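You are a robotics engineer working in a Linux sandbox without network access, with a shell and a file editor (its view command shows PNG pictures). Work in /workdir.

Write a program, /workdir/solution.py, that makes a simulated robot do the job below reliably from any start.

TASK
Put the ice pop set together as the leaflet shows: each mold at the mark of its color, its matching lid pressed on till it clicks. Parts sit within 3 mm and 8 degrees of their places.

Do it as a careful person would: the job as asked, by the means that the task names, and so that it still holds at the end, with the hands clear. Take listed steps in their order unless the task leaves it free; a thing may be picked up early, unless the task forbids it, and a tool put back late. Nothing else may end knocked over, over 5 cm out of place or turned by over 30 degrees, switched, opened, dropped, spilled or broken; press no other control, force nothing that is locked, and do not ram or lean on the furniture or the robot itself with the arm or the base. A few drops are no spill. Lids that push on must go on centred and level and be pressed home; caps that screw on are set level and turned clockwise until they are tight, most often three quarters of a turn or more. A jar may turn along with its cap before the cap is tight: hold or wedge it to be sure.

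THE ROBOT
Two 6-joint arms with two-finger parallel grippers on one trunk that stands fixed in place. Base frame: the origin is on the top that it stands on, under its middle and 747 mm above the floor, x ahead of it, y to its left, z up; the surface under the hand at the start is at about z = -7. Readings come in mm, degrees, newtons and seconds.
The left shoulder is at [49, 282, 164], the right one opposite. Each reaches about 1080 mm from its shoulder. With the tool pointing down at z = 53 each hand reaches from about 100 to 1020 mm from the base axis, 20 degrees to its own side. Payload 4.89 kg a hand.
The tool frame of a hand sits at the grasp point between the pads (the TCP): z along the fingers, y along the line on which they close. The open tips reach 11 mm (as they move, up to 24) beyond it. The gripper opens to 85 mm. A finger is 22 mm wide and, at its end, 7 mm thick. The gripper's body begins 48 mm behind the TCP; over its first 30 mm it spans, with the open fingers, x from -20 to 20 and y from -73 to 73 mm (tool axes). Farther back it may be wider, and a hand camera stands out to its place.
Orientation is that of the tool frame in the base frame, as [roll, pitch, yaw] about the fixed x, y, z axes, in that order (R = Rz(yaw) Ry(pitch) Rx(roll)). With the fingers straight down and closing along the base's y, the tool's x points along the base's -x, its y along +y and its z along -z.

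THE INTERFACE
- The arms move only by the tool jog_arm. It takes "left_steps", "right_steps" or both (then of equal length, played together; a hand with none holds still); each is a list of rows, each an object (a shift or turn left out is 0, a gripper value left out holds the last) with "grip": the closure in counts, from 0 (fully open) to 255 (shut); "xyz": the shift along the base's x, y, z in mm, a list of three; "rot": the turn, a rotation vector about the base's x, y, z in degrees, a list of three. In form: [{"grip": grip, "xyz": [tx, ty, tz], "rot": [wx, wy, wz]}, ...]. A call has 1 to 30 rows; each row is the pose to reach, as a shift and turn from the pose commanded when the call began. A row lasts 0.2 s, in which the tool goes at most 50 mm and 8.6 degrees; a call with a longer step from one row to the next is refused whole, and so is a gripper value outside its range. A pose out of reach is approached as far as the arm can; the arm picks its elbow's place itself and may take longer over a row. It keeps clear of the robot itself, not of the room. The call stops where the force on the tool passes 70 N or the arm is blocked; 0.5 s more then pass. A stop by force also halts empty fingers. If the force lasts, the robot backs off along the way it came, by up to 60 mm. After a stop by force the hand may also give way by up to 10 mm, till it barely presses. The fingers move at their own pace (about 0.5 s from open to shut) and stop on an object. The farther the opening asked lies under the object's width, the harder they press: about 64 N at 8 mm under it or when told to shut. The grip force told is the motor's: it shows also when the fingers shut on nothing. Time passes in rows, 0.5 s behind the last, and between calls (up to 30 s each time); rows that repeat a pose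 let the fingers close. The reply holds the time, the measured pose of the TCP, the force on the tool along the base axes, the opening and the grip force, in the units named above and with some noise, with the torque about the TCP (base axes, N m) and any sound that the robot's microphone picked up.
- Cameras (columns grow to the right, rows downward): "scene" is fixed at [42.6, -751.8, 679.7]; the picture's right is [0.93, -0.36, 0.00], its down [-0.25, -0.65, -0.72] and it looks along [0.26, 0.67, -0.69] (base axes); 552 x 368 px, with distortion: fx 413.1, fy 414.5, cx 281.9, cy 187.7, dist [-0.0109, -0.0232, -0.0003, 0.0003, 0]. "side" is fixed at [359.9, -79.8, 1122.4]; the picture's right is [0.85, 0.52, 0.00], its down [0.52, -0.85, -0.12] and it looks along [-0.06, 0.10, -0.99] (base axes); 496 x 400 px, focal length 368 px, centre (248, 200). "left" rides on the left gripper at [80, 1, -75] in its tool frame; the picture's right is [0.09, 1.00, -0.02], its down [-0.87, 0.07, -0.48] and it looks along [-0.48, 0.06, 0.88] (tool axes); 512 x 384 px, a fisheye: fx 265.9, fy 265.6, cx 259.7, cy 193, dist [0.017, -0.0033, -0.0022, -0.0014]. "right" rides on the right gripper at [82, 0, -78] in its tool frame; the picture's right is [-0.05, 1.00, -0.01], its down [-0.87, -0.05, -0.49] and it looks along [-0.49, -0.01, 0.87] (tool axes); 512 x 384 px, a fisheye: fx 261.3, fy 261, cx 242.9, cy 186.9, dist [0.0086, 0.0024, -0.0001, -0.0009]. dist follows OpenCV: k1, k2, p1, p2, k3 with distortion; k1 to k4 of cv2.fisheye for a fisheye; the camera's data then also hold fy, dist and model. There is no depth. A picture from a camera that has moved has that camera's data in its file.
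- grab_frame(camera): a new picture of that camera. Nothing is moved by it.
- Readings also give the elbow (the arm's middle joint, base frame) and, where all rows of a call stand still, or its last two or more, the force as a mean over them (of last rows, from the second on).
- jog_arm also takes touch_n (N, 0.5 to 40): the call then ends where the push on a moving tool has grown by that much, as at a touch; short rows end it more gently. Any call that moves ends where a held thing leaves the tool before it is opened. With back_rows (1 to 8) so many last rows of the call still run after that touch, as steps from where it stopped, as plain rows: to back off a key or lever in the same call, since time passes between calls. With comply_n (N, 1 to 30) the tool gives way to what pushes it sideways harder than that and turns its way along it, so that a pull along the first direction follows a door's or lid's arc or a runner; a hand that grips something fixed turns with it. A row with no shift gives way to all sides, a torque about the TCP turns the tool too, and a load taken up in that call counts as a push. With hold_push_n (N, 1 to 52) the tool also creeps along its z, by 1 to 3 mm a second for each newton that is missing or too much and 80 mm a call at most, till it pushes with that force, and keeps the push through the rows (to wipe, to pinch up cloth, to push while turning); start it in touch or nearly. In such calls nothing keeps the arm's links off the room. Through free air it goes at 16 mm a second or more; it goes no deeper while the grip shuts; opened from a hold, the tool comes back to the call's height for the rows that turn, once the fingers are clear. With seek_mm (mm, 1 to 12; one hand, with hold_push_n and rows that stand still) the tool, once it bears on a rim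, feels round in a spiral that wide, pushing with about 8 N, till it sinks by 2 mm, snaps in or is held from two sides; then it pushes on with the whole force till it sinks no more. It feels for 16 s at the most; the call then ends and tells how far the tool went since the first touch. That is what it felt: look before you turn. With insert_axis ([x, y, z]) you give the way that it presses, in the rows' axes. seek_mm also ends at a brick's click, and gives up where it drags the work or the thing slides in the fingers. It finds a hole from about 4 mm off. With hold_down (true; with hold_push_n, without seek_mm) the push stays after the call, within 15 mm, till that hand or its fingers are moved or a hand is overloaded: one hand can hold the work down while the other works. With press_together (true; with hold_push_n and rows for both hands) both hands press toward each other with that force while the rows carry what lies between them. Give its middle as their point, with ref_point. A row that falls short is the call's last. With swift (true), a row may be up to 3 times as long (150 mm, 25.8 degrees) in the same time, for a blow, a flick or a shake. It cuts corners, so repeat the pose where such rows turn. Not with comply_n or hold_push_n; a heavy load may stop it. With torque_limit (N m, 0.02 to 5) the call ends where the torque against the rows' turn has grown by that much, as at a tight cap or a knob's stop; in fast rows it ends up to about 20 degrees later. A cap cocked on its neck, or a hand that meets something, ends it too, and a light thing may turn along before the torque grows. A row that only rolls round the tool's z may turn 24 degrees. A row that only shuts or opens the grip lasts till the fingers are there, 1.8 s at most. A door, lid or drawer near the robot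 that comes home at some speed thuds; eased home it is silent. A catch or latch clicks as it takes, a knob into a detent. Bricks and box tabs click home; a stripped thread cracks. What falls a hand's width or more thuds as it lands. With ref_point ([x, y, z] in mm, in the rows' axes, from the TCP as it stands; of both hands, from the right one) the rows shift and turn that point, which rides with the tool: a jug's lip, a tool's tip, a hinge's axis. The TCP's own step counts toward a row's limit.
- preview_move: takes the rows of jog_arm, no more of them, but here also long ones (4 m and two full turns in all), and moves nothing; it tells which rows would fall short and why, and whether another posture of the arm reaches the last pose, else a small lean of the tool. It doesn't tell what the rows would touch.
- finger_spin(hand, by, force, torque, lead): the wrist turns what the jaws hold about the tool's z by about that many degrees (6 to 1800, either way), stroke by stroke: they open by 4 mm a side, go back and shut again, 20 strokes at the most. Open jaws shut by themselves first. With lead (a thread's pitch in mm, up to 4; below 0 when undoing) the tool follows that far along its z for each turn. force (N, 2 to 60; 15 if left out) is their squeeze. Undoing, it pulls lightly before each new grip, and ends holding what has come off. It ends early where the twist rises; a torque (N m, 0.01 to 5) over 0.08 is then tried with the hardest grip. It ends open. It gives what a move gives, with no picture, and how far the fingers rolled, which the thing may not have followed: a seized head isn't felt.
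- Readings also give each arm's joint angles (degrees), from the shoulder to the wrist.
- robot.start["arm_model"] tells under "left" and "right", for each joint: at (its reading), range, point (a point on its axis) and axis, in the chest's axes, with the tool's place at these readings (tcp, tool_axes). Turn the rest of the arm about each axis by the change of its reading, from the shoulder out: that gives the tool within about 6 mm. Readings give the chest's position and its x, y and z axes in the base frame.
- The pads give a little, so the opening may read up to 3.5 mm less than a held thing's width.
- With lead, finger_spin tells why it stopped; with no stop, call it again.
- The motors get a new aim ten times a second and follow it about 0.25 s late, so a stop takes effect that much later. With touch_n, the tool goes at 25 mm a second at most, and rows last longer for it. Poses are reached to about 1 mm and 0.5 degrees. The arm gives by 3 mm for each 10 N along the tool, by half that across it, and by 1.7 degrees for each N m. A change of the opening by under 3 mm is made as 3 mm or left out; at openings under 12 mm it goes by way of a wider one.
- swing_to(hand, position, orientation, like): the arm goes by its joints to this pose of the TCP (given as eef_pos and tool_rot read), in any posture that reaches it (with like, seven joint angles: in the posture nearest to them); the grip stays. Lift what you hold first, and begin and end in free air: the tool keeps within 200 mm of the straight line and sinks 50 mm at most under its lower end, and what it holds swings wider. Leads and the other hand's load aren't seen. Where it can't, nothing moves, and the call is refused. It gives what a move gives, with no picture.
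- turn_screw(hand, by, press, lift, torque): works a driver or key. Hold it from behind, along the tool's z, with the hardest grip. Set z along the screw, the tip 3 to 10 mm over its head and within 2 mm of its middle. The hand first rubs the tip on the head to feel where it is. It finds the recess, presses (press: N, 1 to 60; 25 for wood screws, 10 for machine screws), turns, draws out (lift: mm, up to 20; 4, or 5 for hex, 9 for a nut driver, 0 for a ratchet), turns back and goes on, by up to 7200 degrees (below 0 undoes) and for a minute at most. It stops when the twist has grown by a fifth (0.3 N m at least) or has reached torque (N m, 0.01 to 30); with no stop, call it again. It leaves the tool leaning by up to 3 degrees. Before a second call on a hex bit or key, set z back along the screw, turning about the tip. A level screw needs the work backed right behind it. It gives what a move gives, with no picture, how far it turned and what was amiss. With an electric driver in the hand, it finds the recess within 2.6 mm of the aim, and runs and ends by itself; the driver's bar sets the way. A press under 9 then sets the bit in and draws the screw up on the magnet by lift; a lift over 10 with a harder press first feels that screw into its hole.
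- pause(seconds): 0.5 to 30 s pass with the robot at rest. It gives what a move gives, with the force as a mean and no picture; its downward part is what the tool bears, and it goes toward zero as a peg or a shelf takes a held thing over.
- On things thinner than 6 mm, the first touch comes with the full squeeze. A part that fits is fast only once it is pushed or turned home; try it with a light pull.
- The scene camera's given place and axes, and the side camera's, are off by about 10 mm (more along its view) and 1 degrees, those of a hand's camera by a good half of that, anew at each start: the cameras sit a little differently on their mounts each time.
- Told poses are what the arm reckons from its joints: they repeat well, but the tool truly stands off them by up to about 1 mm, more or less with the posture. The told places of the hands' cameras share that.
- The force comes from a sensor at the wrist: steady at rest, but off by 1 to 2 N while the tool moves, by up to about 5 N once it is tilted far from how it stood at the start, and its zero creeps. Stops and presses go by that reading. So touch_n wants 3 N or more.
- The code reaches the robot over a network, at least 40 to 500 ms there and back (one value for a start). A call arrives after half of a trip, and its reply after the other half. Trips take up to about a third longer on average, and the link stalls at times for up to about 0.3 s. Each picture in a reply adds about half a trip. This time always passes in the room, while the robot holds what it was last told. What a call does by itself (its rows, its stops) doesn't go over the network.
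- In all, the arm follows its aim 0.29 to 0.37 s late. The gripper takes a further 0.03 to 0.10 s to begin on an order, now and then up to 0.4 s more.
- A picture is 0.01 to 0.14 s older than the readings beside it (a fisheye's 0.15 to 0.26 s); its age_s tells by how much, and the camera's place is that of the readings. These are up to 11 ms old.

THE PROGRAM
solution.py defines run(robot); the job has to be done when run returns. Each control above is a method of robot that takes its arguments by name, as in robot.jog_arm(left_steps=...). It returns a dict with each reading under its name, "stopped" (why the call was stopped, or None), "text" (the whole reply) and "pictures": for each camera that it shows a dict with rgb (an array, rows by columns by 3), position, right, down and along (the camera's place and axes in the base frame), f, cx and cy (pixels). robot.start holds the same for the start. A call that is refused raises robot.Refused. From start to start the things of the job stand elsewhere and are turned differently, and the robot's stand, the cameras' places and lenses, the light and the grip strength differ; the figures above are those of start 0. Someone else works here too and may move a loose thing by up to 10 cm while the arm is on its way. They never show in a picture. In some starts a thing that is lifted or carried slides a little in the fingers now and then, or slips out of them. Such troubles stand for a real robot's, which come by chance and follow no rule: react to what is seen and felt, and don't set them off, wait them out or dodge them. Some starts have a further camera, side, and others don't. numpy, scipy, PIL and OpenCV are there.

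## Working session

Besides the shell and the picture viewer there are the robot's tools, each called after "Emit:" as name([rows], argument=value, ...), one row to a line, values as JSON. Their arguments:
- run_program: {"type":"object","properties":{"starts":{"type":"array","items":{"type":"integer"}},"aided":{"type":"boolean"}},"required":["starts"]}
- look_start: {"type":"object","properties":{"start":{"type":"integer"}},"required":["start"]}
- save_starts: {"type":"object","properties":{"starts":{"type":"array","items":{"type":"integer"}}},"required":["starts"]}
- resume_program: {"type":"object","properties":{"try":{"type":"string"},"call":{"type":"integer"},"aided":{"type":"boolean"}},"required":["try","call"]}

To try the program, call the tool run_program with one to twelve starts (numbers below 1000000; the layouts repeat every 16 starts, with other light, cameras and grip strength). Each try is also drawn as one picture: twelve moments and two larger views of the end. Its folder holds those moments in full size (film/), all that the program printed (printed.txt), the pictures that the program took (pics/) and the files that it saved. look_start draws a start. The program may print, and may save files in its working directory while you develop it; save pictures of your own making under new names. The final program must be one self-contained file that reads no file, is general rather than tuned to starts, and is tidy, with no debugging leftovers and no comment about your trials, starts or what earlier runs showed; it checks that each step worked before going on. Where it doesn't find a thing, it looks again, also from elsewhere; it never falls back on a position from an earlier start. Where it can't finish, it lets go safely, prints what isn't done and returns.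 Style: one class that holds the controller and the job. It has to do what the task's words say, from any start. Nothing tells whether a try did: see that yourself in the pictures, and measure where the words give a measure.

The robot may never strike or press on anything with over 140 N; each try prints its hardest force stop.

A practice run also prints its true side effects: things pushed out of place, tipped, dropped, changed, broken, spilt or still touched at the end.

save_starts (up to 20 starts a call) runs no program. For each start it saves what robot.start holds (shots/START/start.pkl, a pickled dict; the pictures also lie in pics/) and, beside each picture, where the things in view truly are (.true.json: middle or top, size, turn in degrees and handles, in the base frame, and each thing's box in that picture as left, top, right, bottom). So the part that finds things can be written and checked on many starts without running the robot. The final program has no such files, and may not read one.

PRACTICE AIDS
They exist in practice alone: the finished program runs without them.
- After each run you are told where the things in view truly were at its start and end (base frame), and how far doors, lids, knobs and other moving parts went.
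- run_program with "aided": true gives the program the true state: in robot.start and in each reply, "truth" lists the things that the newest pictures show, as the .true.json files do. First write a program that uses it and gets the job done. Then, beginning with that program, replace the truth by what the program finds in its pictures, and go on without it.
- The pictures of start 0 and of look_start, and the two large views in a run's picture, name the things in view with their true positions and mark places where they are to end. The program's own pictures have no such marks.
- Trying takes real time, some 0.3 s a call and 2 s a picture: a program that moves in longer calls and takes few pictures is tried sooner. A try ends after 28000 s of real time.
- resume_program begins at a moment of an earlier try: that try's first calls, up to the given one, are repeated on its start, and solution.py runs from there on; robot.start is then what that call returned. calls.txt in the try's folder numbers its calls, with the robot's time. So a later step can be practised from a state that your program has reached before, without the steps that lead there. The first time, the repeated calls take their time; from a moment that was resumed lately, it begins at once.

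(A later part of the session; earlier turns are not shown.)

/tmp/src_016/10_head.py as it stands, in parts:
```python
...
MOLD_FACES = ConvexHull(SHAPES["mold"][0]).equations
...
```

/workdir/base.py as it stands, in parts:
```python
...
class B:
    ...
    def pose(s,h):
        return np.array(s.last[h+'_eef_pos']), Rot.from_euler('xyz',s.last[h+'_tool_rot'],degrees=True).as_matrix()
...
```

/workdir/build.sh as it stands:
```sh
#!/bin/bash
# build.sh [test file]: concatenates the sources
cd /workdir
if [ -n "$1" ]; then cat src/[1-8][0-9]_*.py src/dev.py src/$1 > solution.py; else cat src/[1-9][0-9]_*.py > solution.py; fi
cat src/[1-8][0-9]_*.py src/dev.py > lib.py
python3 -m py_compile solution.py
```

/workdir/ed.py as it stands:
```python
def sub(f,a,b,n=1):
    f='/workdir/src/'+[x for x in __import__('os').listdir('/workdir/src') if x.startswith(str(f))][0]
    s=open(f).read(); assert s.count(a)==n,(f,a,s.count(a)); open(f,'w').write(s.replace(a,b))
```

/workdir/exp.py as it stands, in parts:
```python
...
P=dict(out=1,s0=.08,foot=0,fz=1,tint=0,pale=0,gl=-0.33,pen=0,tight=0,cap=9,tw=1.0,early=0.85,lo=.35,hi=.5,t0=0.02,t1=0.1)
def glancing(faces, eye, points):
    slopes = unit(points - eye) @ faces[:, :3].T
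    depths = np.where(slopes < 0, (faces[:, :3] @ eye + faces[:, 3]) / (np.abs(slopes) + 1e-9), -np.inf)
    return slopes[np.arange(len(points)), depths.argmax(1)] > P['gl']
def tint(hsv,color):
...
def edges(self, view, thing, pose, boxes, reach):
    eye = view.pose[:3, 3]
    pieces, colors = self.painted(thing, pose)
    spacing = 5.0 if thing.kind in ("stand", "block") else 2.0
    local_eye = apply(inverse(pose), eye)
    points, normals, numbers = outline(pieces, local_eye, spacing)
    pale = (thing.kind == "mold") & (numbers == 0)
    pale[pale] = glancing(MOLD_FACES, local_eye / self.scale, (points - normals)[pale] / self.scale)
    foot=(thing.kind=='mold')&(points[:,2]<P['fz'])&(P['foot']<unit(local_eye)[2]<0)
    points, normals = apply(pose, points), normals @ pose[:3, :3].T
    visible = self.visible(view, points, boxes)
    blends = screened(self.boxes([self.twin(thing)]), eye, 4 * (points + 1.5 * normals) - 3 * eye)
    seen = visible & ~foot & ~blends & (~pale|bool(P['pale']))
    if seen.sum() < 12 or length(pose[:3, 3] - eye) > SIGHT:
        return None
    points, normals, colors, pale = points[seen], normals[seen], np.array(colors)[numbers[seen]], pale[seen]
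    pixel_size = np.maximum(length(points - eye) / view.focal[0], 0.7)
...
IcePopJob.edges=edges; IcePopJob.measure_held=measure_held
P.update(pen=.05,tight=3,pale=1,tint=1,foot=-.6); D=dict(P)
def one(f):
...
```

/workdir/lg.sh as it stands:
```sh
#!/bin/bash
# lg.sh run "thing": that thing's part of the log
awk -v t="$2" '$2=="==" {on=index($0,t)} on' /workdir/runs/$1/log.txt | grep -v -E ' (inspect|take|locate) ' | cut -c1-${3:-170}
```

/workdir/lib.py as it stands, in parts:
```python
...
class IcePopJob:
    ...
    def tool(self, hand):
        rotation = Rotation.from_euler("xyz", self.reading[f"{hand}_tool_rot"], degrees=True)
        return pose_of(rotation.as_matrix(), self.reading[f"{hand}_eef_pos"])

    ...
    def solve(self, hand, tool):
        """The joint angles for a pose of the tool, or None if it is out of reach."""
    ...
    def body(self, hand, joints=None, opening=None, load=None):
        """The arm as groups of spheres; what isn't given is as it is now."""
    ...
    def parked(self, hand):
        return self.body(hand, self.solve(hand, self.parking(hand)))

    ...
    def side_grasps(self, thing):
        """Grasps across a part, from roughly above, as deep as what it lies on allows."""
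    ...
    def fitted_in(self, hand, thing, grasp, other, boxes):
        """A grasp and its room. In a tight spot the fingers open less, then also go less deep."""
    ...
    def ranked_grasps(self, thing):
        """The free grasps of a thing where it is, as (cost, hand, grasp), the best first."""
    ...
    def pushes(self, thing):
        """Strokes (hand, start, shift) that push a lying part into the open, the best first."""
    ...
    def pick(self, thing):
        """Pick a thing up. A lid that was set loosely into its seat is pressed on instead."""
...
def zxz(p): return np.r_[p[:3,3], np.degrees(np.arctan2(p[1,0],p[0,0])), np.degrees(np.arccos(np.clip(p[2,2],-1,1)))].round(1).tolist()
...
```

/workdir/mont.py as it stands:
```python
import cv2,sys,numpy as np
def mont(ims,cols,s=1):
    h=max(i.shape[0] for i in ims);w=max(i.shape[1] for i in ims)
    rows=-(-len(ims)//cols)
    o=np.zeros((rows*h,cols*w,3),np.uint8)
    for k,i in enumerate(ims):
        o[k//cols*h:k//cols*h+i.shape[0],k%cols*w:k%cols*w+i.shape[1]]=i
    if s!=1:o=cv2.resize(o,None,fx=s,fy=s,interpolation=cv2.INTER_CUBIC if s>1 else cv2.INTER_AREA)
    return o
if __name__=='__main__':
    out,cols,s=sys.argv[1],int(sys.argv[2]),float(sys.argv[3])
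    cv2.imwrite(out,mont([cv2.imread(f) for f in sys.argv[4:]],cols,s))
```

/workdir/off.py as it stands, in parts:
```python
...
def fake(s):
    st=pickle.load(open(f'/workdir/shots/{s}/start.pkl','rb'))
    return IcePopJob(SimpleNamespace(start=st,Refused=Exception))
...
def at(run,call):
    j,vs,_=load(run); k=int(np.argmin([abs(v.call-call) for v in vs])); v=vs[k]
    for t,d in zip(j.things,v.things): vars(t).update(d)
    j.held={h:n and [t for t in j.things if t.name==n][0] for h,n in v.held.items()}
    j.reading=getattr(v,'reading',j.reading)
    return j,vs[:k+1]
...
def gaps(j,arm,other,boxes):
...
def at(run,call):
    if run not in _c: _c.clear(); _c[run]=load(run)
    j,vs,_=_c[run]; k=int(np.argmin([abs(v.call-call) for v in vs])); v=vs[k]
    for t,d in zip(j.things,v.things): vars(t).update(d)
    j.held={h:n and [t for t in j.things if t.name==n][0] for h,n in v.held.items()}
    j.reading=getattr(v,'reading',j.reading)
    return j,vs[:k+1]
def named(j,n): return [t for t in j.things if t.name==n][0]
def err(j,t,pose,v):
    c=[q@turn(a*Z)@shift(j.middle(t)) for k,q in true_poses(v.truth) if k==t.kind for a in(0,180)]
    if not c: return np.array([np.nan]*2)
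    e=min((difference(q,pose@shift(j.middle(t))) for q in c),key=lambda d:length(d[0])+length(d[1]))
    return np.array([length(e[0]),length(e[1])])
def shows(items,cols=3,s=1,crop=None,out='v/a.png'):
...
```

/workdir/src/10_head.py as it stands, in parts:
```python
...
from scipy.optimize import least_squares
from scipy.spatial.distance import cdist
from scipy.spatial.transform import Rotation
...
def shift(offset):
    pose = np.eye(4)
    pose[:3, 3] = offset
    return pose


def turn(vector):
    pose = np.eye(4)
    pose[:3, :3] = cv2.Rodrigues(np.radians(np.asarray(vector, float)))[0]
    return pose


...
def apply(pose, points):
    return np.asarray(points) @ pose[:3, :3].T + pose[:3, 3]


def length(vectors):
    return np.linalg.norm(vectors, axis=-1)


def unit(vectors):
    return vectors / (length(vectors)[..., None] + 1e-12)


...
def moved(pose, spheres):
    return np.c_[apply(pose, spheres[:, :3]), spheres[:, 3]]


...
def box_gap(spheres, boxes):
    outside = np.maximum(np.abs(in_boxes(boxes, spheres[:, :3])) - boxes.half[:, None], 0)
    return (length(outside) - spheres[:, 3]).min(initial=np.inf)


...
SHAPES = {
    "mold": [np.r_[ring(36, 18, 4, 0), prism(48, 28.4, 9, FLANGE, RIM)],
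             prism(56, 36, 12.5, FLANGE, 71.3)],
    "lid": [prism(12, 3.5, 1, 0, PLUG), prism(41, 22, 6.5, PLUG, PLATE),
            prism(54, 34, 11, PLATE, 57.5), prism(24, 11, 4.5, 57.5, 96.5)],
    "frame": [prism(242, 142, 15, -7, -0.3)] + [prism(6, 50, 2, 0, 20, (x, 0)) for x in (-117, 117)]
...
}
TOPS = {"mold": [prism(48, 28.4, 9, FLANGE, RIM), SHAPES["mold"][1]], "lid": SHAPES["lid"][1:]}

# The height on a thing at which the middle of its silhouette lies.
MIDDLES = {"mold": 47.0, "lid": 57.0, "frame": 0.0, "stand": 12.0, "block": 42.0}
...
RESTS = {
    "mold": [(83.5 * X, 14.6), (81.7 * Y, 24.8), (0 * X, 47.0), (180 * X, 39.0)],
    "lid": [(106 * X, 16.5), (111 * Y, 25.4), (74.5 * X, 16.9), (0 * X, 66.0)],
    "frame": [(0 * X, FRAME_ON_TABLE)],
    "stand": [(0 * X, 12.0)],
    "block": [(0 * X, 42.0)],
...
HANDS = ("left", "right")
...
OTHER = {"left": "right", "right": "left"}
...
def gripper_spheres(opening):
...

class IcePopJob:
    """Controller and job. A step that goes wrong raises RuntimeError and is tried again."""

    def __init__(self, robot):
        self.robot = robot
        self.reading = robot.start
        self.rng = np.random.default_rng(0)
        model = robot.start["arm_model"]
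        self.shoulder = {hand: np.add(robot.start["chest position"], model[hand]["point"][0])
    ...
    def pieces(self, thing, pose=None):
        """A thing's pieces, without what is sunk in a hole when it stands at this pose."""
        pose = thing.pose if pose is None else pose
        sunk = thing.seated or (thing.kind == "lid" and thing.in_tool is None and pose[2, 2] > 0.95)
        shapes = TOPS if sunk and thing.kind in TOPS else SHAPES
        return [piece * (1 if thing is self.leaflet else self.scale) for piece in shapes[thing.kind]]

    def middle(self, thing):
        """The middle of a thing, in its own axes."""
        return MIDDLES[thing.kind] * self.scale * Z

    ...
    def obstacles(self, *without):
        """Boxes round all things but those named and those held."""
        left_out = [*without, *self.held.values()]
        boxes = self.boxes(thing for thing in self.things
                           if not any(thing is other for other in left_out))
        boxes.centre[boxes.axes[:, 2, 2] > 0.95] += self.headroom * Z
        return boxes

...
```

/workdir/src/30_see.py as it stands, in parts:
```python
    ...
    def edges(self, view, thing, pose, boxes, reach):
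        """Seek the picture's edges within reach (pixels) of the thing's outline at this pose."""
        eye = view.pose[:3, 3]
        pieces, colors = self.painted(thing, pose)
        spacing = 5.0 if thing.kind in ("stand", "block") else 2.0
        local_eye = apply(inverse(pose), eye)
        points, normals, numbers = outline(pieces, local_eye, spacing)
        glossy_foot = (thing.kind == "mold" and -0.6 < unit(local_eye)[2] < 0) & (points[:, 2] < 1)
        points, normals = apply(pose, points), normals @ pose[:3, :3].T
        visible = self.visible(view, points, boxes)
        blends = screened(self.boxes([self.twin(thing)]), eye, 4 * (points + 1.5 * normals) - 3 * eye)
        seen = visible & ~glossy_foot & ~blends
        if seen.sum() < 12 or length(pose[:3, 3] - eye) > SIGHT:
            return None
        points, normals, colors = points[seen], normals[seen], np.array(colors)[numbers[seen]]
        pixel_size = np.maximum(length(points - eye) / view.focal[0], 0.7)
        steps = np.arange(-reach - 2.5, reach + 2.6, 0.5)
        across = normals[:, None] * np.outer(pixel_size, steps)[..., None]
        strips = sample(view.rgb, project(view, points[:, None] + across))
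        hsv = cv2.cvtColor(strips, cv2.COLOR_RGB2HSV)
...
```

View /workdir/v/a.png

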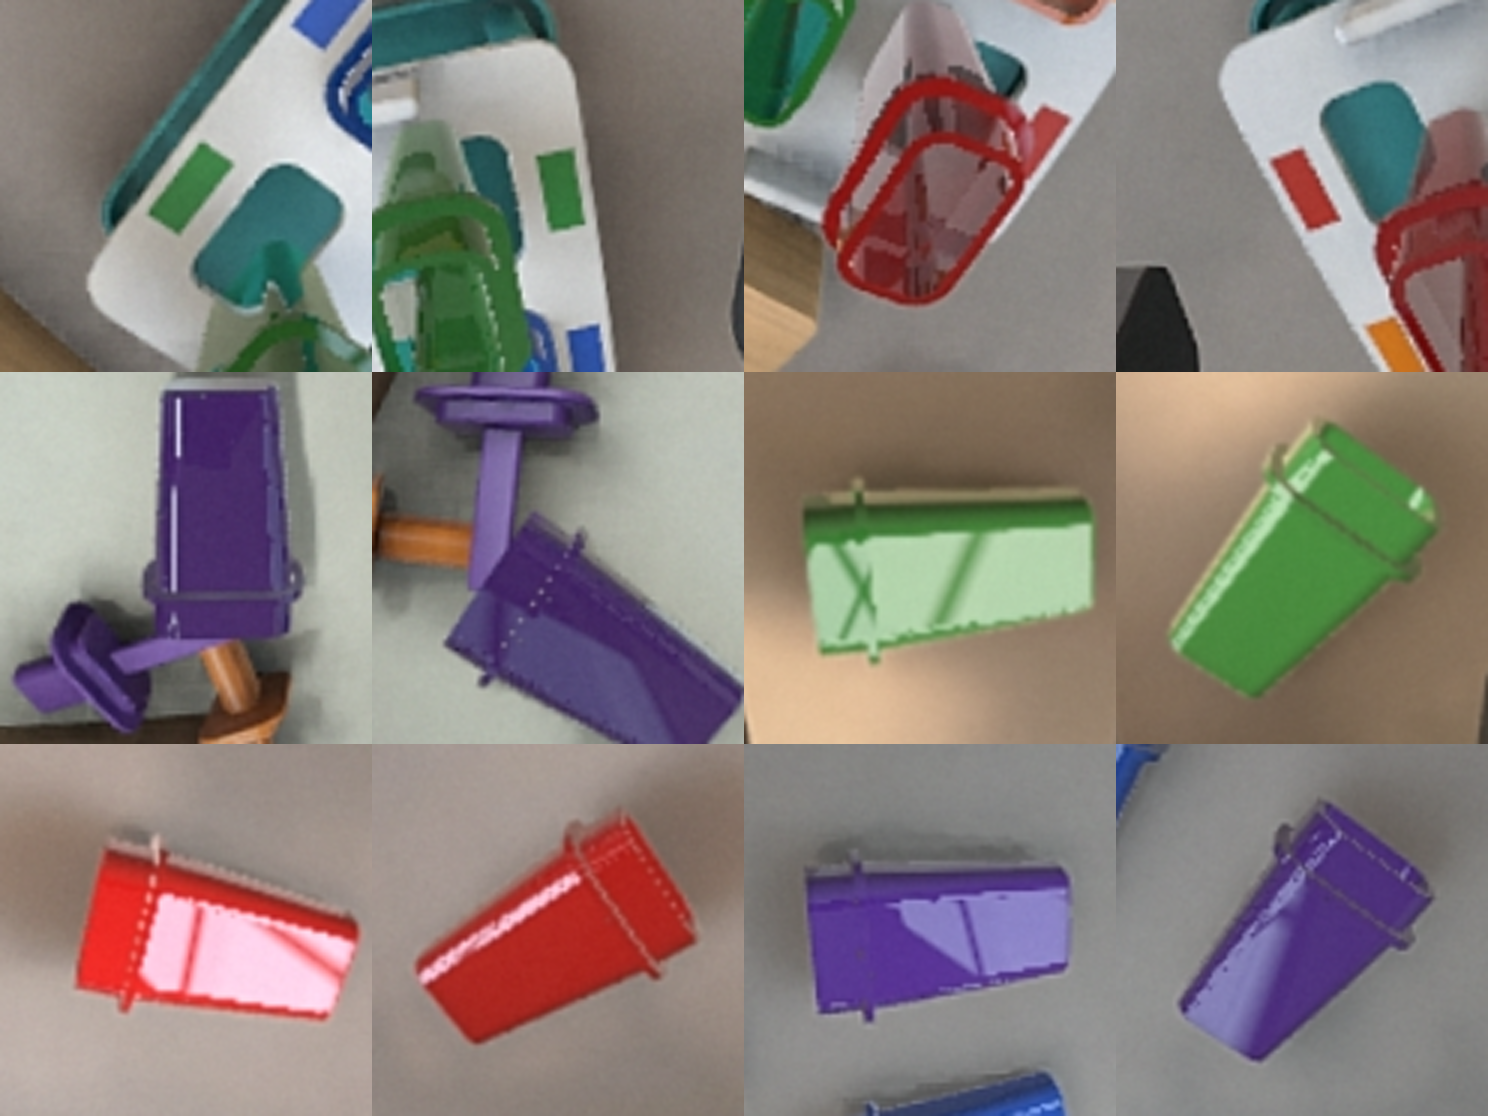

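```bash
cd /workdir && python3 - <<'EOF'
from ed import sub
sub(10,"from scipy.spatial.distance","from scipy.spatial import ConvexHull\nfrom scipy.spatial.distance")
sub(10,"""SHAPES["lid"][1:]}\n""","""SHAPES["lid"][1:]}\nMOLD_FACES = ConvexHull(SHAPES["mold"][0]).equations\n""")
sub(10,'''class IcePopJob:''','''def glancing(eye, points):
    """Which rays meet a mold, or more so its foot, at so flat an angle that gloss hides its color."""
    slopes = unit(points - eye) @ MOLD_FACES[:, :3].T
    depths = np.where(slopes < 0, (MOLD_FACES @ np.r_[eye, 1]) / (np.abs(slopes) + 1e-9), -np.inf)
    met = depths.argmax(1)
    return slopes[np.arange(len(points)), met] > np.where(MOLD_FACES[met, 2] < -0.9, -0.55, -0.3)


class IcePopJob:''')
sub(30,'''        glossy_foot = (thing.kind == "mold" and -0.6 < unit(local_eye)[2] < 0) & (points[:, 2] < 1)
''','''        pale = (thing.kind == "mold") & (numbers == 0)
        pale[pale] = glancing(local_eye / self.scale, (points - normals)[pale] / self.scale)
''')
sub(30,"visible & ~glossy_foot & ~blends","visible & ~pale & ~blends")
s=open('exp.py').read()
s=s.replace("> P['gl']","> np.where(faces[depths.argmax(1),2]<-.9,P['gf'],P['gl'])").replace("P=dict(","P=dict(gf=-.55,").replace("pale=1,tint=1,foot=-.6)","pale=0,tint=1,s0=-9)")
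open('exp.py','w').write(s)
EOF
./build.sh t_job.py; time python3 exp.py mold "gl=-.3" "gl=-.2" "gl=-.3,foot=-.6" "gl=-.2,foot=-.6" "gl=9,foot=-.6"
```

```text
{'gl': -0.3}
   mold hand_over 255 unseen 2 bad 27 -> 6 22 mean [1.32 1.35]
   mold after 250 unseen 0 bad 10 -> 2 14 mean [1.2  1.18]
   mold set_in 225 unseen 0 bad 15 -> 4 13 mean [1.23 0.82]
{'gl': -0.2}
   mold hand_over 255 unseen 2 bad 27 -> 5 22 mean [1.3  1.34]
   mold after 250 unseen 0 bad 10 -> 2 15 mean [1.17 0.96]
   mold set_in 225 unseen 0 bad 15 -> 4 11 mean [1.18 0.74]
{'gl': -0.3, 'foot': -0.6}
   mold hand_over 255 unseen 0 bad 27 -> 4 19 mean [1.31 1.31]
   mold after 250 unseen 0 bad 10 -> 2 14 mean [1.25 1.18]
   mold set_in 225 unseen 0 bad 15 -> 4 13 mean [1.23 0.82]
{'gl': -0.2, 'foot': -0.6}
   mold hand_over 255 unseen 1 bad 27 -> 6 23 mean [1.32 1.35]
   mold after 250 unseen 0 bad 10 -> 2 15 mean [1.22 0.96]
   mold set_in 225 unseen 0 bad 15 -> 4 11 mean [1.18 0.74]
{'gl': 9, 'foot': -0.6}
   mold hand_over 255 unseen 3 bad 27 -> 8 23 mean [1.33 1.36]
   mold after 250 unseen 0 bad 10 -> 2 17 mean [1.22 0.88]
   mold set_in 225 unseen 0 bad 15 -> 3 11 mean [1.17 0.71]
real	4m28.542s
user	8m39.670s
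sys	0m2.191s
```

```bash
cd /workdir && python3 - <<'EOF'
from ed import sub
sub(10,"-0.55, -0.3)","-0.55, -0.24)")
EOF
./build.sh t_job.py && (python3 insp_test.py t2 base > /tmp/t2.out 2>&1 &) ; sleep 2
```

```text
(no output)
```

Emit:
run_program(starts=[64,66,68,69,71,72,73,76], aided=true)

```text
start 64: the program ran to its end; ended at 1768 s after 914 calls; force stops 0; side effects: none; picture: runs/022_start64/film.png
truly, at the start (base frame, mm): ice pop stand middle [286.0, -5.0, 29.0], turned -71.0 degrees; mold frame middle [456.0, 69.0, 13.0], turned -64.0 degrees; ice pop mold middle [218.0, 254.0, 8.0], turned -89.0 degrees; ice pop mold middle [156.0, 163.0, 8.0], turned -113.0 degrees; ice pop mold middle [185.0, 371.0, 8.0], turned -84.0 degrees; ice pop mold middle [316.0, 443.0, 8.0], turned -63.0 degrees; ice pop mold middle [346.0, 216.0, 8.0], turned -77.0 degrees; ice pop mold middle [341.0, 310.0, 8.0], turned -90.0 degrees; stick lid middle [433.0, -420.0, 12.0], turned 136.0 degrees; stick lid middle [511.0, -243.0, 12.0], turned 16.0 degrees; stick lid middle [310.0, -232.0, 51.0], turned 101.0 degrees; stick lid middle [217.0, -437.0, 12.0], turned 147.0 degrees; stick lid middle [612.0, -295.0, 12.0], turned -55.0 degrees; stick lid middle [249.0, -243.0, 51.0], turned 101.0 degrees; ice pop set leaflet middle [673.0, 63.0, 124.0], turned -78.0 degrees; drying block middle [318.0, -275.0, 22.0], turned -79.0 degrees
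truly, at the end (base frame, mm): ice pop stand middle [287.0, -4.0, 29.0], turned -71.0 degrees; mold frame middle [287.0, -4.0, 73.0], turned -71.0 degrees; ice pop mold middle [235.0, 53.0, 48.0], turned 108.0 degrees; ice pop mold middle [257.0, -14.0, 48.0], turned 109.0 degrees; ice pop mold middle [280.0, -80.0, 48.0], turned 109.0 degrees; ice pop mold middle [296.0, 74.0, 48.0], turned 108.0 degrees; ice pop mold middle [318.0, 7.0, 48.0], turned 109.0 degrees; ice pop mold middle [340.0, -60.0, 48.0], turned 109.0 degrees; stick lid middle [235.0, 53.0, 85.0], turned 109.0 degrees; stick lid middle [257.0, -14.0, 85.0], turned -70.0 degrees; stick lid middle [280.0, -80.0, 85.0], turned 109.0 degrees; stick lid middle [296.0, 74.0, 85.0], turned 110.0 degrees; stick lid middle [318.0, 7.0, 85.0], turned -70.0 degrees; stick lid middle [340.0, -60.0, 85.0], turned 109.0 degrees
The set is put together.

start 66: the program ran to its end; ended at 1544 s after 854 calls; force stops 0; side effects: none; picture: runs/022_start66/film.png
truly, at the start (base frame, mm): ice pop stand middle [205.0, 33.0, 32.0], turned -3.0 degrees; mold frame middle [448.0, -75.0, 16.0], turned -77.0 degrees; ice pop mold middle [272.0, 322.0, 11.0], turned -133.0 degrees; ice pop mold middle [447.0, 137.0, 11.0], turned -88.0 degrees; ice pop mold middle [334.0, 425.0, 11.0], turned -90.0 degrees; ice pop mold middle [543.0, 395.0, 11.0], turned -74.0 degrees; ice pop mold middle [216.0, 236.0, 11.0], turned -115.0 degrees; ice pop mold middle [417.0, 296.0, 11.0], turned -79.0 degrees; stick lid middle [310.0, -401.0, 15.0], turned 78.0 degrees; stick lid middle [503.0, -214.0, 15.0], turned -95.0 degrees; stick lid middle [214.0, -137.0, 15.0], turned -120.0 degrees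; stick lid middle [37.0, -164.0, 15.0], turned 133.0 degrees; stick lid middle [384.0, -458.0, 15.0], turned 53.0 degrees; stick lid middle [295.0, -237.0, 54.0], turned 88.0 degrees; ice pop set leaflet middle [667.0, -95.0, 131.0], turned -97.0 degrees; drying block middle [294.0, -282.0, 25.0], turned -92.0 degrees
truly, at the end (base frame, mm): ice pop stand middle [205.0, 33.0, 32.0], turned -2.0 degrees; mold frame middle [205.0, 33.0, 77.0], turned 178.0 degrees; ice pop mold middle [277.0, 63.0, 51.0], turned -2.0 degrees; ice pop mold middle [206.0, 66.0, 51.0], turned -1.0 degrees; ice pop mold middle [135.0, 68.0, 51.0], turned -2.0 degrees; ice pop mold middle [275.0, -3.0, 51.0], turned -2.0 degrees; ice pop mold middle [204.0, 1.0, 51.0], turned 178.0 degrees; ice pop mold middle [132.0, 3.0, 51.0], turned -2.0 degrees; stick lid middle [277.0, 63.0, 88.0], turned -2.0 degrees; stick lid middle [206.0, 66.0, 88.0], turned 178.0 degrees; stick lid middle [135.0, 68.0, 88.0], turned 178.0 degrees; stick lid middle [275.0, -2.0, 88.0], turned -2.0 degrees; stick lid middle [204.0, 1.0, 88.0], turned -2.0 degrees; stick lid middle [132.0, 3.0, 88.0], turned -2.0 degrees
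The set is put together.

start 68: the program ran to its end; ended at 1416 s after 740 calls; force stops 0; side effects: none; picture: runs/022_start68/film.png
truly, at the start (base frame, mm): ice pop stand middle [235.0, 27.0, 31.0], turned 86.0 degrees; mold frame middle [453.0, 14.0, 15.0], turned -96.0 degrees; ice pop mold middle [528.0, 213.0, 10.0], turned -77.0 degrees; ice pop mold middle [366.0, 246.0, 10.0], turned 107.0 degrees; ice pop mold middle [339.0, 478.0, 10.0], turned -84.0 degrees; ice pop mold middle [431.0, 356.0, 10.0], turned -59.0 degrees; ice pop mold middle [257.0, 224.0, 10.0], turned 89.0 degrees; ice pop mold middle [256.0, 352.0, 10.0], turned -83.0 degrees; stick lid middle [256.0, -375.0, 14.0], turned -75.0 degrees; stick lid middle [484.0, -265.0, 14.0], turned -69.0 degrees; stick lid middle [173.0, -155.0, 14.0], turned 160.0 degrees; stick lid middle [73.0, -250.0, 14.0], turned 89.0 degrees; stick lid middle [406.0, -324.0, 14.0], turned -55.0 degrees; stick lid middle [306.0, -173.0, 52.0], turned 72.0 degrees; ice pop set leaflet middle [666.0, -6.0, 122.0], turned -100.0 degrees; drying block middle [293.0, -214.0, 24.0], turned -108.0 degrees
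truly, at the end (base frame, mm): ice pop stand middle [235.0, 27.0, 31.0], turned 86.0 degrees; mold frame middle [235.0, 27.0, 74.0], turned -94.0 degrees; ice pop mold middle [208.0, 98.0, 49.0], turned 86.0 degrees; ice pop mold middle [204.0, 29.0, 49.0], turned 86.0 degrees; ice pop mold middle [199.0, -40.0, 49.0], turned 86.0 degrees; ice pop mold middle [271.0, 93.0, 49.0], turned 87.0 degrees; ice pop mold middle [266.0, 25.0, 49.0], turned 86.0 degrees; ice pop mold middle [262.0, -43.0, 49.0], turned 87.0 degrees; stick lid middle [256.0, -375.0, 14.0], turned -75.0 degrees; stick lid middle [484.0, -265.0, 14.0], turned -69.0 degrees; stick lid middle [173.0, -155.0, 14.0], turned 160.0 degrees; stick lid middle [16.0, -305.0, 14.0], turned -57.0 degrees; stick lid middle [266.0, 25.0, 85.0], turned -94.0 degrees; stick lid middle [262.0, -43.0, 85.0], turned 87.0 degrees
green lid: the green lid has slipped from the right hand
green lid: no hand can get at the green lid
green lid: no hand can get at the green lid
green lid: no hand can get at the green lid
green lid: no hand can get at the green lid
green lid: no hand can get at the green lid
green lid: no hand can get at the green lid
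green lid: no hand can get at the green lid
green lid: no hand can get at the green lid
green lid: no hand can get at the green lid
green lid: no hand can get at the green lid
green lid: no hand can get at the green lid
Giving up: a step of the leaflet can't be finished
Not in place: green lid, yellow lid, orange lid, red lid

start 69: the program ran to its end; ended at 1644 s after 872 calls; force stops 0; side effects: none; picture: runs/022_start69/film.png
truly, at the start (base frame, mm): ice pop stand middle [310.0, 87.0, 37.0], turned -92.0 degrees; mold frame middle [483.0, 72.0, 21.0], turned -94.0 degrees; ice pop mold middle [359.0, 349.0, 16.0], turned -95.0 degrees; ice pop mold middle [285.0, 274.0, 16.0], turned -84.0 degrees; ice pop mold middle [468.0, 489.0, 16.0], turned -63.0 degrees; ice pop mold middle [321.0, 452.0, 16.0], turned -67.0 degrees; ice pop mold middle [486.0, 248.0, 16.0], turned -92.0 degrees; ice pop mold middle [478.0, 376.0, 16.0], turned -56.0 degrees; stick lid middle [392.0, -347.0, 60.0], turned 96.0 degrees; stick lid middle [416.0, -122.0, 20.0], turned 98.0 degrees; stick lid middle [167.0, -131.0, 20.0], turned 17.0 degrees; stick lid middle [197.0, -321.0, 20.0], turned 30.0 degrees; stick lid middle [456.0, -339.0, 60.0], turned 96.0 degrees; stick lid middle [271.0, -119.0, 20.0], turned -102.0 degrees; ice pop set leaflet middle [707.0, 44.0, 141.0], turned -92.0 degrees; drying block middle [387.0, -301.0, 30.0], turned -84.0 degrees
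truly, at the end (base frame, mm): ice pop stand middle [313.0, 89.0, 37.0], turned -92.0 degrees; mold frame middle [313.0, 89.0, 83.0], turned -93.0 degrees; ice pop mold middle [283.0, 164.0, 57.0], turned 89.0 degrees; ice pop mold middle [280.0, 91.0, 57.0], turned 87.0 degrees; ice pop mold middle [276.0, 18.0, 57.0], turned 87.0 degrees; ice pop mold middle [349.0, 160.0, 57.0], turned 87.0 degrees; ice pop mold middle [346.0, 88.0, 57.0], turned 88.0 degrees; ice pop mold middle [342.0, 14.0, 57.0], turned 88.0 degrees; stick lid middle [283.0, 164.0, 95.0], turned 88.0 degrees; stick lid middle [280.0, 91.0, 95.0], turned -93.0 degrees; stick lid middle [276.0, 18.0, 95.0], turned -93.0 degrees; stick lid middle [349.0, 160.0, 95.0], turned -93.0 degrees; stick lid middle [346.0, 88.0, 95.0], turned 87.0 degrees; stick lid middle [342.0, 14.0, 95.0], turned -93.0 degrees; drying block middle [387.0, -301.0, 30.0], turned -84.0 degrees
The set is put together.

start 71: the program ran to its end; ended at 1605 s after 868 calls; force stops 0; side effects: none; picture: runs/022_start71/film.png
truly, at the start (base frame, mm): ice pop stand middle [231.0, -71.0, 24.0], turned -3.0 degrees; mold frame middle [438.0, -52.0, 9.0], turned 88.0 degrees; ice pop mold middle [430.0, 232.0, 4.0], turned -82.0 degrees; ice pop mold middle [479.0, 125.0, 4.0], turned -120.0 degrees; ice pop mold middle [272.0, 392.0, 4.0], turned -110.0 degrees; ice pop mold middle [254.0, 150.0, 4.0], turned 55.0 degrees; ice pop mold middle [180.0, 271.0, 4.0], turned 82.0 degrees; ice pop mold middle [397.0, 375.0, 4.0], turned -118.0 degrees; stick lid middle [306.0, -392.0, 44.0], turned -90.0 degrees; stick lid middle [517.0, -235.0, 8.0], turned 147.0 degrees; stick lid middle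 [248.0, -382.0, 44.0], turned 80.0 degrees; stick lid middle [262.0, -301.0, 44.0], turned 74.0 degrees; stick lid middle [492.0, -365.0, 8.0], turned -120.0 degrees; stick lid middle [348.0, -226.0, 8.0], turned -102.0 degrees; ice pop set leaflet middle [687.0, -35.0, 120.0], turned -92.0 degrees; drying block middle [313.0, -351.0, 17.0], turned -100.0 degrees
truly, at the end (base frame, mm): ice pop stand middle [232.0, -69.0, 24.0], turned -4.0 degrees; mold frame middle [232.0, -70.0, 65.0], turned -4.0 degrees; ice pop mold middle [164.0, -96.0, 41.0], turned -5.0 degrees; ice pop mold middle [230.0, -99.0, 41.0], turned -4.0 degrees; ice pop mold middle [294.0, -103.0, 41.0], turned -4.0 degrees; ice pop mold middle [169.0, -36.0, 41.0], turned -4.0 degrees; ice pop mold middle [234.0, -40.0, 41.0], turned -4.0 degrees; ice pop mold middle [298.0, -45.0, 41.0], turned -4.0 degrees; stick lid middle [164.0, -96.0, 76.0], turned -4.0 degrees; stick lid middle [230.0, -99.0, 76.0], turned -4.0 degrees; stick lid middle [294.0, -103.0, 76.0], turned 175.0 degrees; stick lid middle [169.0, -36.0, 76.0], turned 176.0 degrees; stick lid middle [234.0, -40.0, 76.0], turned -4.0 degrees; stick lid middle [298.0, -45.0, 76.0], turned -4.0 degrees
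The set is put together.

start 72: the program ran to its end; ended at 1667 s after 838 calls; force stops 0; side effects: none; picture: runs/022_start72/film.png
truly, at the start (base frame, mm): ice pop stand middle [289.0, 29.0, 25.0], turned -12.0 degrees; mold frame middle [514.0, -13.0, 10.0], turned -89.0 degrees; ice pop mold middle [250.0, 427.0, 5.0], turned -114.0 degrees; ice pop mold middle [264.0, 218.0, 5.0], turned -82.0 degrees; ice pop mold middle [521.0, 149.0, 5.0], turned -85.0 degrees; ice pop mold middle [499.0, 428.0, 5.0], turned -81.0 degrees; ice pop mold middle [568.0, 245.0, 5.0], turned -108.0 degrees; ice pop mold middle [380.0, 254.0, 5.0], turned -91.0 degrees; stick lid middle [480.0, -427.0, 9.0], turned -144.0 degrees; stick lid middle [457.0, -204.0, 45.0], turned 53.0 degrees; stick lid middle [87.0, -130.0, 9.0], turned -71.0 degrees; stick lid middle [194.0, -383.0, 9.0], turned -158.0 degrees; stick lid middle [506.0, -235.0, 45.0], turned 58.0 degrees; stick lid middle [463.0, -305.0, 45.0], turned -122.0 degrees; drying block middle [435.0, -239.0, 18.0], turned -122.0 degrees; ice pop set leaflet middle [703.0, -27.0, 131.0], turned -92.0 degrees
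truly, at the end (base frame, mm): ice pop stand middle [285.0, 30.0, 25.0], turned -11.0 degrees; mold frame middle [285.0, 30.0, 66.0], turned 169.0 degrees; ice pop mold middle [355.0, 48.0, 42.0], turned -11.0 degrees; ice pop mold middle [291.0, 61.0, 42.0], turned -11.0 degrees; ice pop mold middle [227.0, 72.0, 42.0], turned -10.0 degrees; ice pop mold middle [345.0, -11.0, 42.0], turned -11.0 degrees; ice pop mold middle [281.0, 1.0, 42.0], turned -10.0 degrees; ice pop mold middle [216.0, 13.0, 42.0], turned -11.0 degrees; stick lid middle [355.0, 48.0, 77.0], turned 170.0 degrees; stick lid middle [291.0, 61.0, 77.0], turned 170.0 degrees; stick lid middle [227.0, 72.0, 77.0], turned 170.0 degrees; stick lid middle [345.0, -11.0, 77.0], turned -11.0 degrees; stick lid middle [281.0, 1.0, 77.0], turned 170.0 degrees; stick lid middle [216.0, 13.0, 77.0], turned -11.0 degrees
The set is put together.

start 73: the program ran to its end; ended at 1682 s after 854 calls; force stops 0; side effects: none; picture: runs/022_start73/film.png
truly, at the start (base frame, mm): ice pop stand middle [218.0, 31.0, 34.0], turned 77.0 degrees; mold frame middle [415.0, -19.0, 17.0], turned 75.0 degrees; ice pop mold middle [424.0, 352.0, 12.0], turned -87.0 degrees; ice pop mold middle [203.0, 288.0, 12.0], turned -140.0 degrees; ice pop mold middle [226.0, 512.0, 12.0], turned -87.0 degrees; ice pop mold middle [424.0, 459.0, 12.0], turned -111.0 degrees; ice pop mold middle [484.0, 182.0, 12.0], turned -83.0 degrees; ice pop mold middle [216.0, 394.0, 12.0], turned -85.0 degrees; stick lid middle [172.0, -283.0, 57.0], turned -103.0 degrees; stick lid middle [382.0, -188.0, 16.0], turned 60.0 degrees; stick lid middle [69.0, -229.0, 16.0], turned 10.0 degrees; stick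 lid middle [258.0, -205.0, 57.0], turned 84.0 degrees; stick lid middle [412.0, -371.0, 16.0], turned 154.0 degrees; stick lid middle [237.0, -298.0, 57.0], turned 77.0 degrees; ice pop set leaflet middle [639.0, -32.0, 136.0], turned -103.0 degrees; drying block middle [247.0, -252.0, 27.0], turned -103.0 degrees
truly, at the end (base frame, mm): ice pop stand middle [218.0, 30.0, 34.0], turned 78.0 degrees; mold frame middle [219.0, 31.0, 81.0], turned -102.0 degrees; ice pop mold middle [202.0, 112.0, 54.0], turned 78.0 degrees; ice pop mold middle [186.0, 39.0, 54.0], turned 78.0 degrees; ice pop mold middle [169.0, -36.0, 54.0], turned 77.0 degrees; ice pop mold middle [269.0, 97.0, 54.0], turned 77.0 degrees; ice pop mold middle [253.0, 23.0, 54.0], turned 77.0 degrees; ice pop mold middle [237.0, -51.0, 54.0], turned 78.0 degrees; stick lid middle [202.0, 112.0, 94.0], turned -102.0 degrees; stick lid middle [186.0, 39.0, 94.0], turned 78.0 degrees; stick lid middle [169.0, -36.0, 94.0], turned 78.0 degrees; stick lid middle [269.0, 97.0, 94.0], turned 78.0 degrees; stick lid middle [253.0, 23.0, 94.0], turned -102.0 degrees; stick lid middle [237.0, -51.0, 94.0], turned 78.0 degrees
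The set is put together.

start 76: the program ran to its end; ended at 1806 s after 884 calls; force stops 0; side effects: none; picture: runs/022_start76/film.png
truly, at the start (base frame, mm): ice pop stand middle [231.0, 102.0, 27.0], turned -20.0 degrees; mold frame middle [469.0, 139.0, 11.0], turned -107.0 degrees; ice pop mold middle [426.0, 351.0, 6.0], turned -103.0 degrees; ice pop mold middle [287.0, 276.0, 6.0], turned -71.0 degrees; ice pop mold middle [274.0, 425.0, 6.0], turned 62.0 degrees; ice pop mold middle [397.0, 429.0, 6.0], turned 85.0 degrees; ice pop mold middle [533.0, 433.0, 6.0], turned 84.0 degrees; ice pop mold middle [280.0, 534.0, 6.0], turned 82.0 degrees; stick lid middle [380.0, -210.0, 48.0], turned 92.0 degrees; stick lid middle [455.0, -61.0, 10.0], turned 37.0 degrees; stick lid middle [162.0, -105.0, 10.0], turned -178.0 degrees; stick lid middle [195.0, -239.0, 10.0], turned 159.0 degrees; stick lid middle [609.0, -153.0, 10.0], turned -175.0 degrees; stick lid middle [408.0, -36.0, 10.0], turned -34.0 degrees; ice pop set leaflet middle [720.0, 173.0, 118.0], turned -90.0 degrees; drying block middle [379.0, -167.0, 20.0], turned -88.0 degrees
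truly, at the end (base frame, mm): ice pop stand middle [231.0, 101.0, 27.0], turned -20.0 degrees; mold frame middle [231.0, 102.0, 70.0], turned 160.0 degrees; ice pop mold middle [306.0, 108.0, 45.0], turned -20.0 degrees; ice pop mold middle [242.0, 131.0, 45.0], turned -20.0 degrees; ice pop mold middle [177.0, 155.0, 45.0], turned 159.0 degrees; ice pop mold middle [285.0, 49.0, 45.0], turned -19.0 degrees; ice pop mold middle [220.0, 73.0, 45.0], turned -20.0 degrees; ice pop mold middle [156.0, 96.0, 45.0], turned -20.0 degrees; stick lid middle [306.0, 108.0, 81.0], turned -20.0 degrees; stick lid middle [242.0, 131.0, 81.0], turned 161.0 degrees; stick lid middle [177.0, 155.0, 81.0], turned -21.0 degrees; stick lid middle [285.0, 49.0, 81.0], turned -19.0 degrees; stick lid middle [220.0, 73.0, 81.0], turned -19.0 degrees; stick lid middle [156.0, 96.0, 81.0], turned 161.0 degrees
The set is put together.
```

```bash
cd /workdir && cat /tmp/t2.out; ./lg.sh 022_start68 "green lid" | grep -v 'fit measure' | head -14; grep -n 'inspect green lid' runs/022_start68/log.txt | head -4
```

```text
mold 253 found 242 score 0.932 p5 0.81 bad 9 very 0 median [0.95 0.4 ]
lid 279 found 242 score 0.948 p5 0.84 bad 4 very 3 median [0.86 0.3 ]
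015_start22 336 green mold [0.65 2.9  3.9 ] [ 0.89  6.38 11.1 ]
015_start46 258 green mold [0.9  0.43 0.5 ] [0.82 3.74 1.9 ]
016_start35 1386 orange lid [ 0. nan nan] [ 0.63 59.08 11.1 ]
016_start35 1457 orange lid [ 0.65 79.89 74.8 ] [ 0. nan nan]
016_start35 1465 orange lid [ 0. nan nan] [  0.73 111.83   0.2 ]
016_start41 383 green mold [ 0. nan nan] [0.76 3.91 9.6 ]
017_start44 274 blue mold [ 0. nan nan] [0.82 1.66 1.8 ]
017_start44 290 blue mold [0.9  4.59 0.2 ] [0.99 0.71 0.9 ]
017_start44 475 green mold [0.82 5.45 0.1 ] [0.92 1.27 0.7 ]
019_start32 387 green mold [ 0. nan nan] [0.65 4.94 9.5 ]
019_start32 417 green mold [0.91 0.66 0.9 ] [ 0. nan nan]
019_start32 819 red mold [0.95 0.97 0.8 ] [ 0. nan nan]
019_start44 179 purple mold [0.83 1.08 0.5 ] [ 0. nan nan]
019_start58 610 red mold [ 0. nan nan] [0.65 2.05 6.9 ]
020_start38 428 yellow mold [ 0. nan nan] [0.99 0.08 0.3 ]
020_start38 450 yellow mold [ 0. nan nan] [0.76 0.92 0.1 ]
626 == green lid
635 pick green lid
639   fit pick green lid score 0.92 seen 0.82 moved 0.6 0.0 err 1.0 0.5
641   width 10.8 want 11.8 cost 20.6 76.2 [0.1, -0.4, 0.5]
642 !! arrive right at [59.9, -24.7, 145.0, 99.8, 97.4, 57.0] other [-19.9, -21.1, 90.0, 68.9, 89.9, -19.8] goal [ 60.08 -24.53 144.97  99.82  97.45  57.18]
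642 !! error in pick the green lid has slipped from the right hand
644 !! thud None [0.3, -0.6, -0.7] [1.1, 0.3, -1.6]
659 pick green lid
659 nudge green lid
659 !! error in nudge no hand can get at the green lid
659 !! error in pick no hand can get at the green lid
667 pick green lid
667 nudge green lid
667 !! error in nudge no hand can get at the green lid
302:626 inspect green lid right 
310:642 inspect green lid right 
312:650 inspect green lid right 
318:659 inspect green lid right 
```

View /workdir/runs/022_start68/film.png

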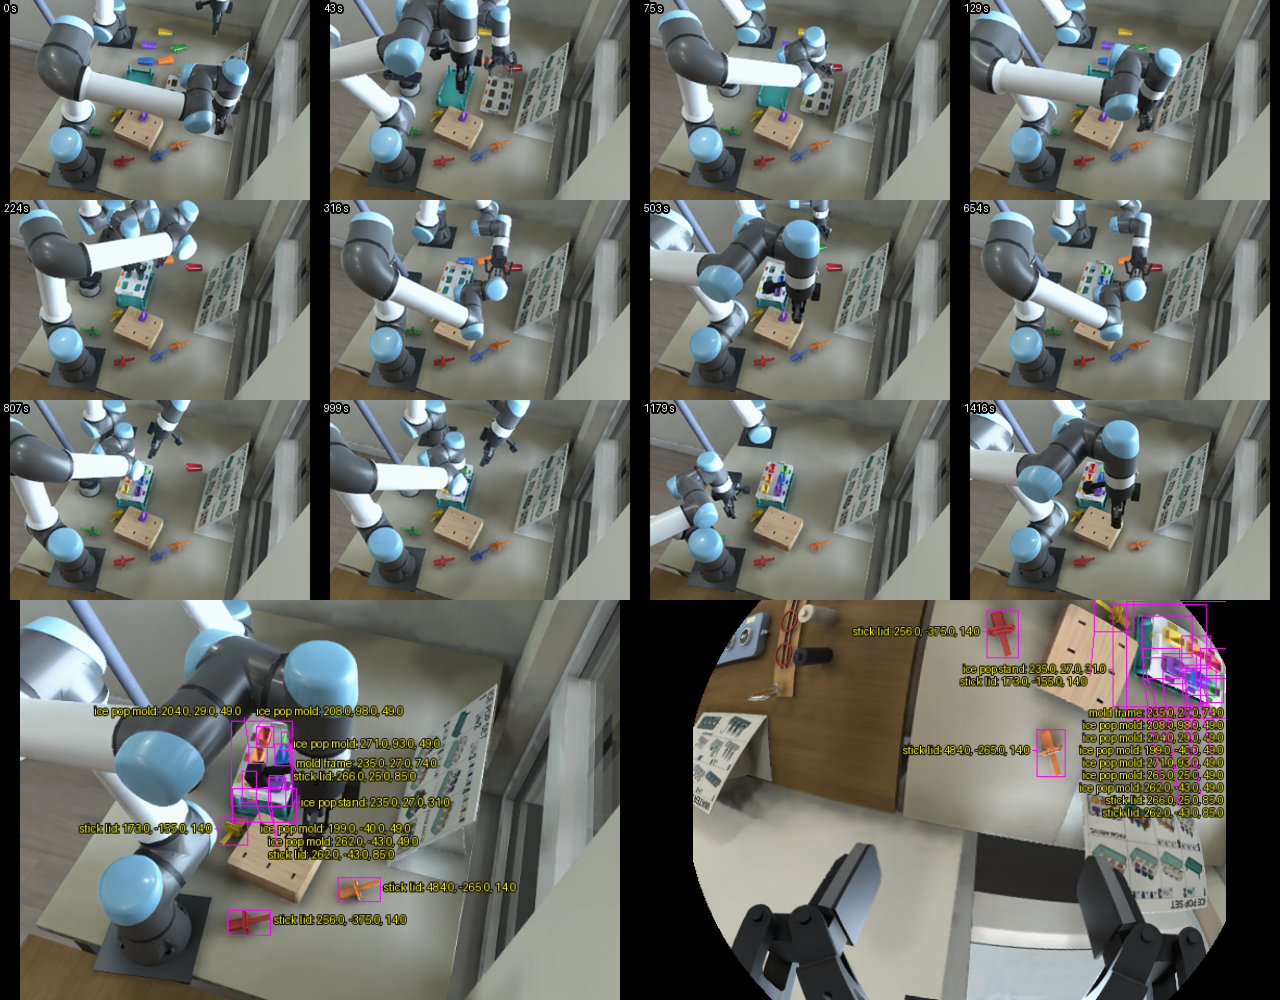

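```bash
cd /workdir && cat > reach_test.py <<'EOF'
from off import *
import sys,time
from multiprocessing import Pool
def one(a):
    kind,x,y,yaw=a
    j=fake(0); j.surveyed=True; j.table=-5; t=j.parts[kind,'green']; t.troubles=1
    j.bounds['left']=(np.array([330,600,0]),Y)
    tilt,z=RESTS[kind][0]
    t.pose=shift([x,y,j.table+z])@turn(yaw*Z)@turn(tilt)@shift(-j.middle(t))
    P=apply(t.pose,np.concatenate(j.pieces(t)))
    if min(length(P[:,:2]-c).min()-r for c,r in(([60,420],76),([60,-420],76),([0,0],56)))<0: return ' '
    g=j.ranked_grasps(t)
    if g: return g[0][1][0].upper()
    p=next(j.pushes(t),None)
    return p[0][0] if p else '#'
if __name__=='__main__':
    kind=sys.argv[1]; xs=range(220,-101,-40); ys=range(-100,-581,-40); yaws=(0,45,90,135+180)
    R=Pool(2).map(one,[(kind,x,y,a) for x in xs for y in ys for a in yaws],4); R=np.array(R).reshape(len(xs),len(ys),-1)
    print('    ',*['%4d'%y for y in ys])
    for x,r in zip(xs,R): print('%4d'%x,*[''.join(c) for c in r])
EOF
time python3 reach_test.py lid; python3 -c "
from off import *
j=fake(0); print(j.limits, j.shoulder)"
```

```text
     -100 -140 -180 -220 -260 -300 -340 -380 -420 -460 -500 -540 -580
 220 RRRR RRRR RRRR RRRR RRRR RRRR RRRR RRRR LRRR RRRR RRRR RRRR RRRR
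 180 RRRR RRRR RRRR RRRR RRRR RRRR RRRR R# R Rl R lR R RRRR RRRR RRRR
 140 RRRR RRRR RRRR RRRR RRRR RRRR RR#                 # #R RRRR RRRR
 100 RRRR RRRR RRRR RRRR RRRR RR#R                           RR# RRRR
  60 RRRR RRRR RRRR RRRR RRRR RRRR                           #R# R#RR
  20  RRR RRRR RRRR RRRR RRRR RRRR                           #RR RRRR
 -20  RRR RRRR RRRR RRRR RRRR RRRR R R#                ###  RRRR RRRR
 -60 RRRR RRRR RRRR RRRR RRRR RRRR RRRR RRRR LRR# #RR# RR#R RRRR RRRR
-100 RRRR RRRR RRRR RRRR RRRR RRRR RRRR RRRR RRRR RRRR RR#R RRRR RRRR
{'left': array([[-167.,  167.],
       [ -92.,  109.],
       [   5.,  161.],
       [ -63.,  270.],
       [-167.,  167.],
       [-172.,  172.]]), 'right': array([[-167.,  167.],
       [ -92.,  109.],
       [   5.,  161.],
       [ -63.,  270.],
       [-167.,  167.],
       [-172.,  172.]])} {'left': array([ 60.1, 420.1, 163.9]), 'right': array([  60.1, -419.9,  163.9])}
real	1m30.228s
user	2m54.801s
sys	0m0.456s
```

```bash
cd /workdir && cat > a.py <<'EOF'
from off import *
j,vs=at('022_start68',659); t=named(j,'green lid'); v=vs[-1]
print(zxz(t.pose),t.troubles,j.table,err(j,t,t.pose,v))
G=list(j.side_grasps(t)); print(len(G))
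own=j.boxes([t]); G=[g for g in G if box_gap(moved(t.pose @ g.tool, gripper_spheres(round(g.width + 12))), own) > 0]; print(len(G))
boxes=j.obstacles(t)
for h in HANDS:
    other=j.parked(OTHER[h]); R=[(j.fitted_in(h,t,g,other,boxes)[1],k) for k,g in enumerate(G)]
    for r,k in sorted(R)[::-1][:5]:
        g=G[k]; tool=t.pose@g.tool
        print(h,round(r,1),g.width,tool[:3,2],[None if j.solve(h,tool@shift(-b*Z)) is None else gaps(j,j.body(h,j.solve(h,tool@shift(-b*Z)),g.opening),other,boxes) for b in(0,66)])
shows([('022_start68',c) for c in (635,639,655,659)],cols=2,s=1)
EOF
python3 a.py
```

```text
[-21.9, -330.2, 27.7, 123.0, 106.8] 1 -4.062263957273771 [ 16.45 147.21]
198
182
left -14.4 11.79614888617015 [ 0.31 -0.21 -0.93] [{'trunk': 32, 'other': 6, 'self2': 63, 'table': 27}, {'trunk': 24, 'other': 7, 'self2': 62}]
left -14.4 11.79614888617015 [ 0.31 -0.21 -0.93] [{'trunk': 32, 'other': 6, 'table': 27}, {'trunk': 24, 'other': 7}]
left -17.4 11.79614888617015 [ 0.15 -0.34 -0.93] [{'trunk': 39, 'other': 8, 'table': 44}, {'trunk': 16, 'other': 9}]
left -17.4 11.79614888617015 [ 0.15 -0.34 -0.93] [{'trunk': 39, 'other': 8, 'table': 44}, {'trunk': 16, 'other': 9}]
left -17.7 11.79614888617015 [ 0.31 -0.21 -0.93] [{'trunk': 28, 'other': -1, 'table': 44}, {'trunk': 20, 'other': 0}]
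right -12.7 11.79614888617015 [ 0.15 -0.34 -0.93] [{'self1': 12, 'table': 27, 'right': 4}, {'self1': 25, 'right': -5}]
right -13.0 11.79614888617015 [-0.19 -0.56 -0.81] [{'box': 64, 'self1': 12, 'table': 23}, {'self1': 39}]
right -14.5 11.79614888617015 [-0.35 -0.63 -0.69] [{'box': 56, 'self1': 11, 'table': 34}, {'box': 56, 'self1': 38}]
right -15.6 11.79614888617015 [-0.02 -0.46 -0.89] [{'self1': 9, 'table': 22, 'right': 56}, {'self1': 30, 'right': 48}]
right -18.2 11.79614888617015 [ 0.15 -0.34 -0.93] [{'self1': 7, 'table': 44, 'right': -6}, {'self1': 21, 'right': -10}]
```

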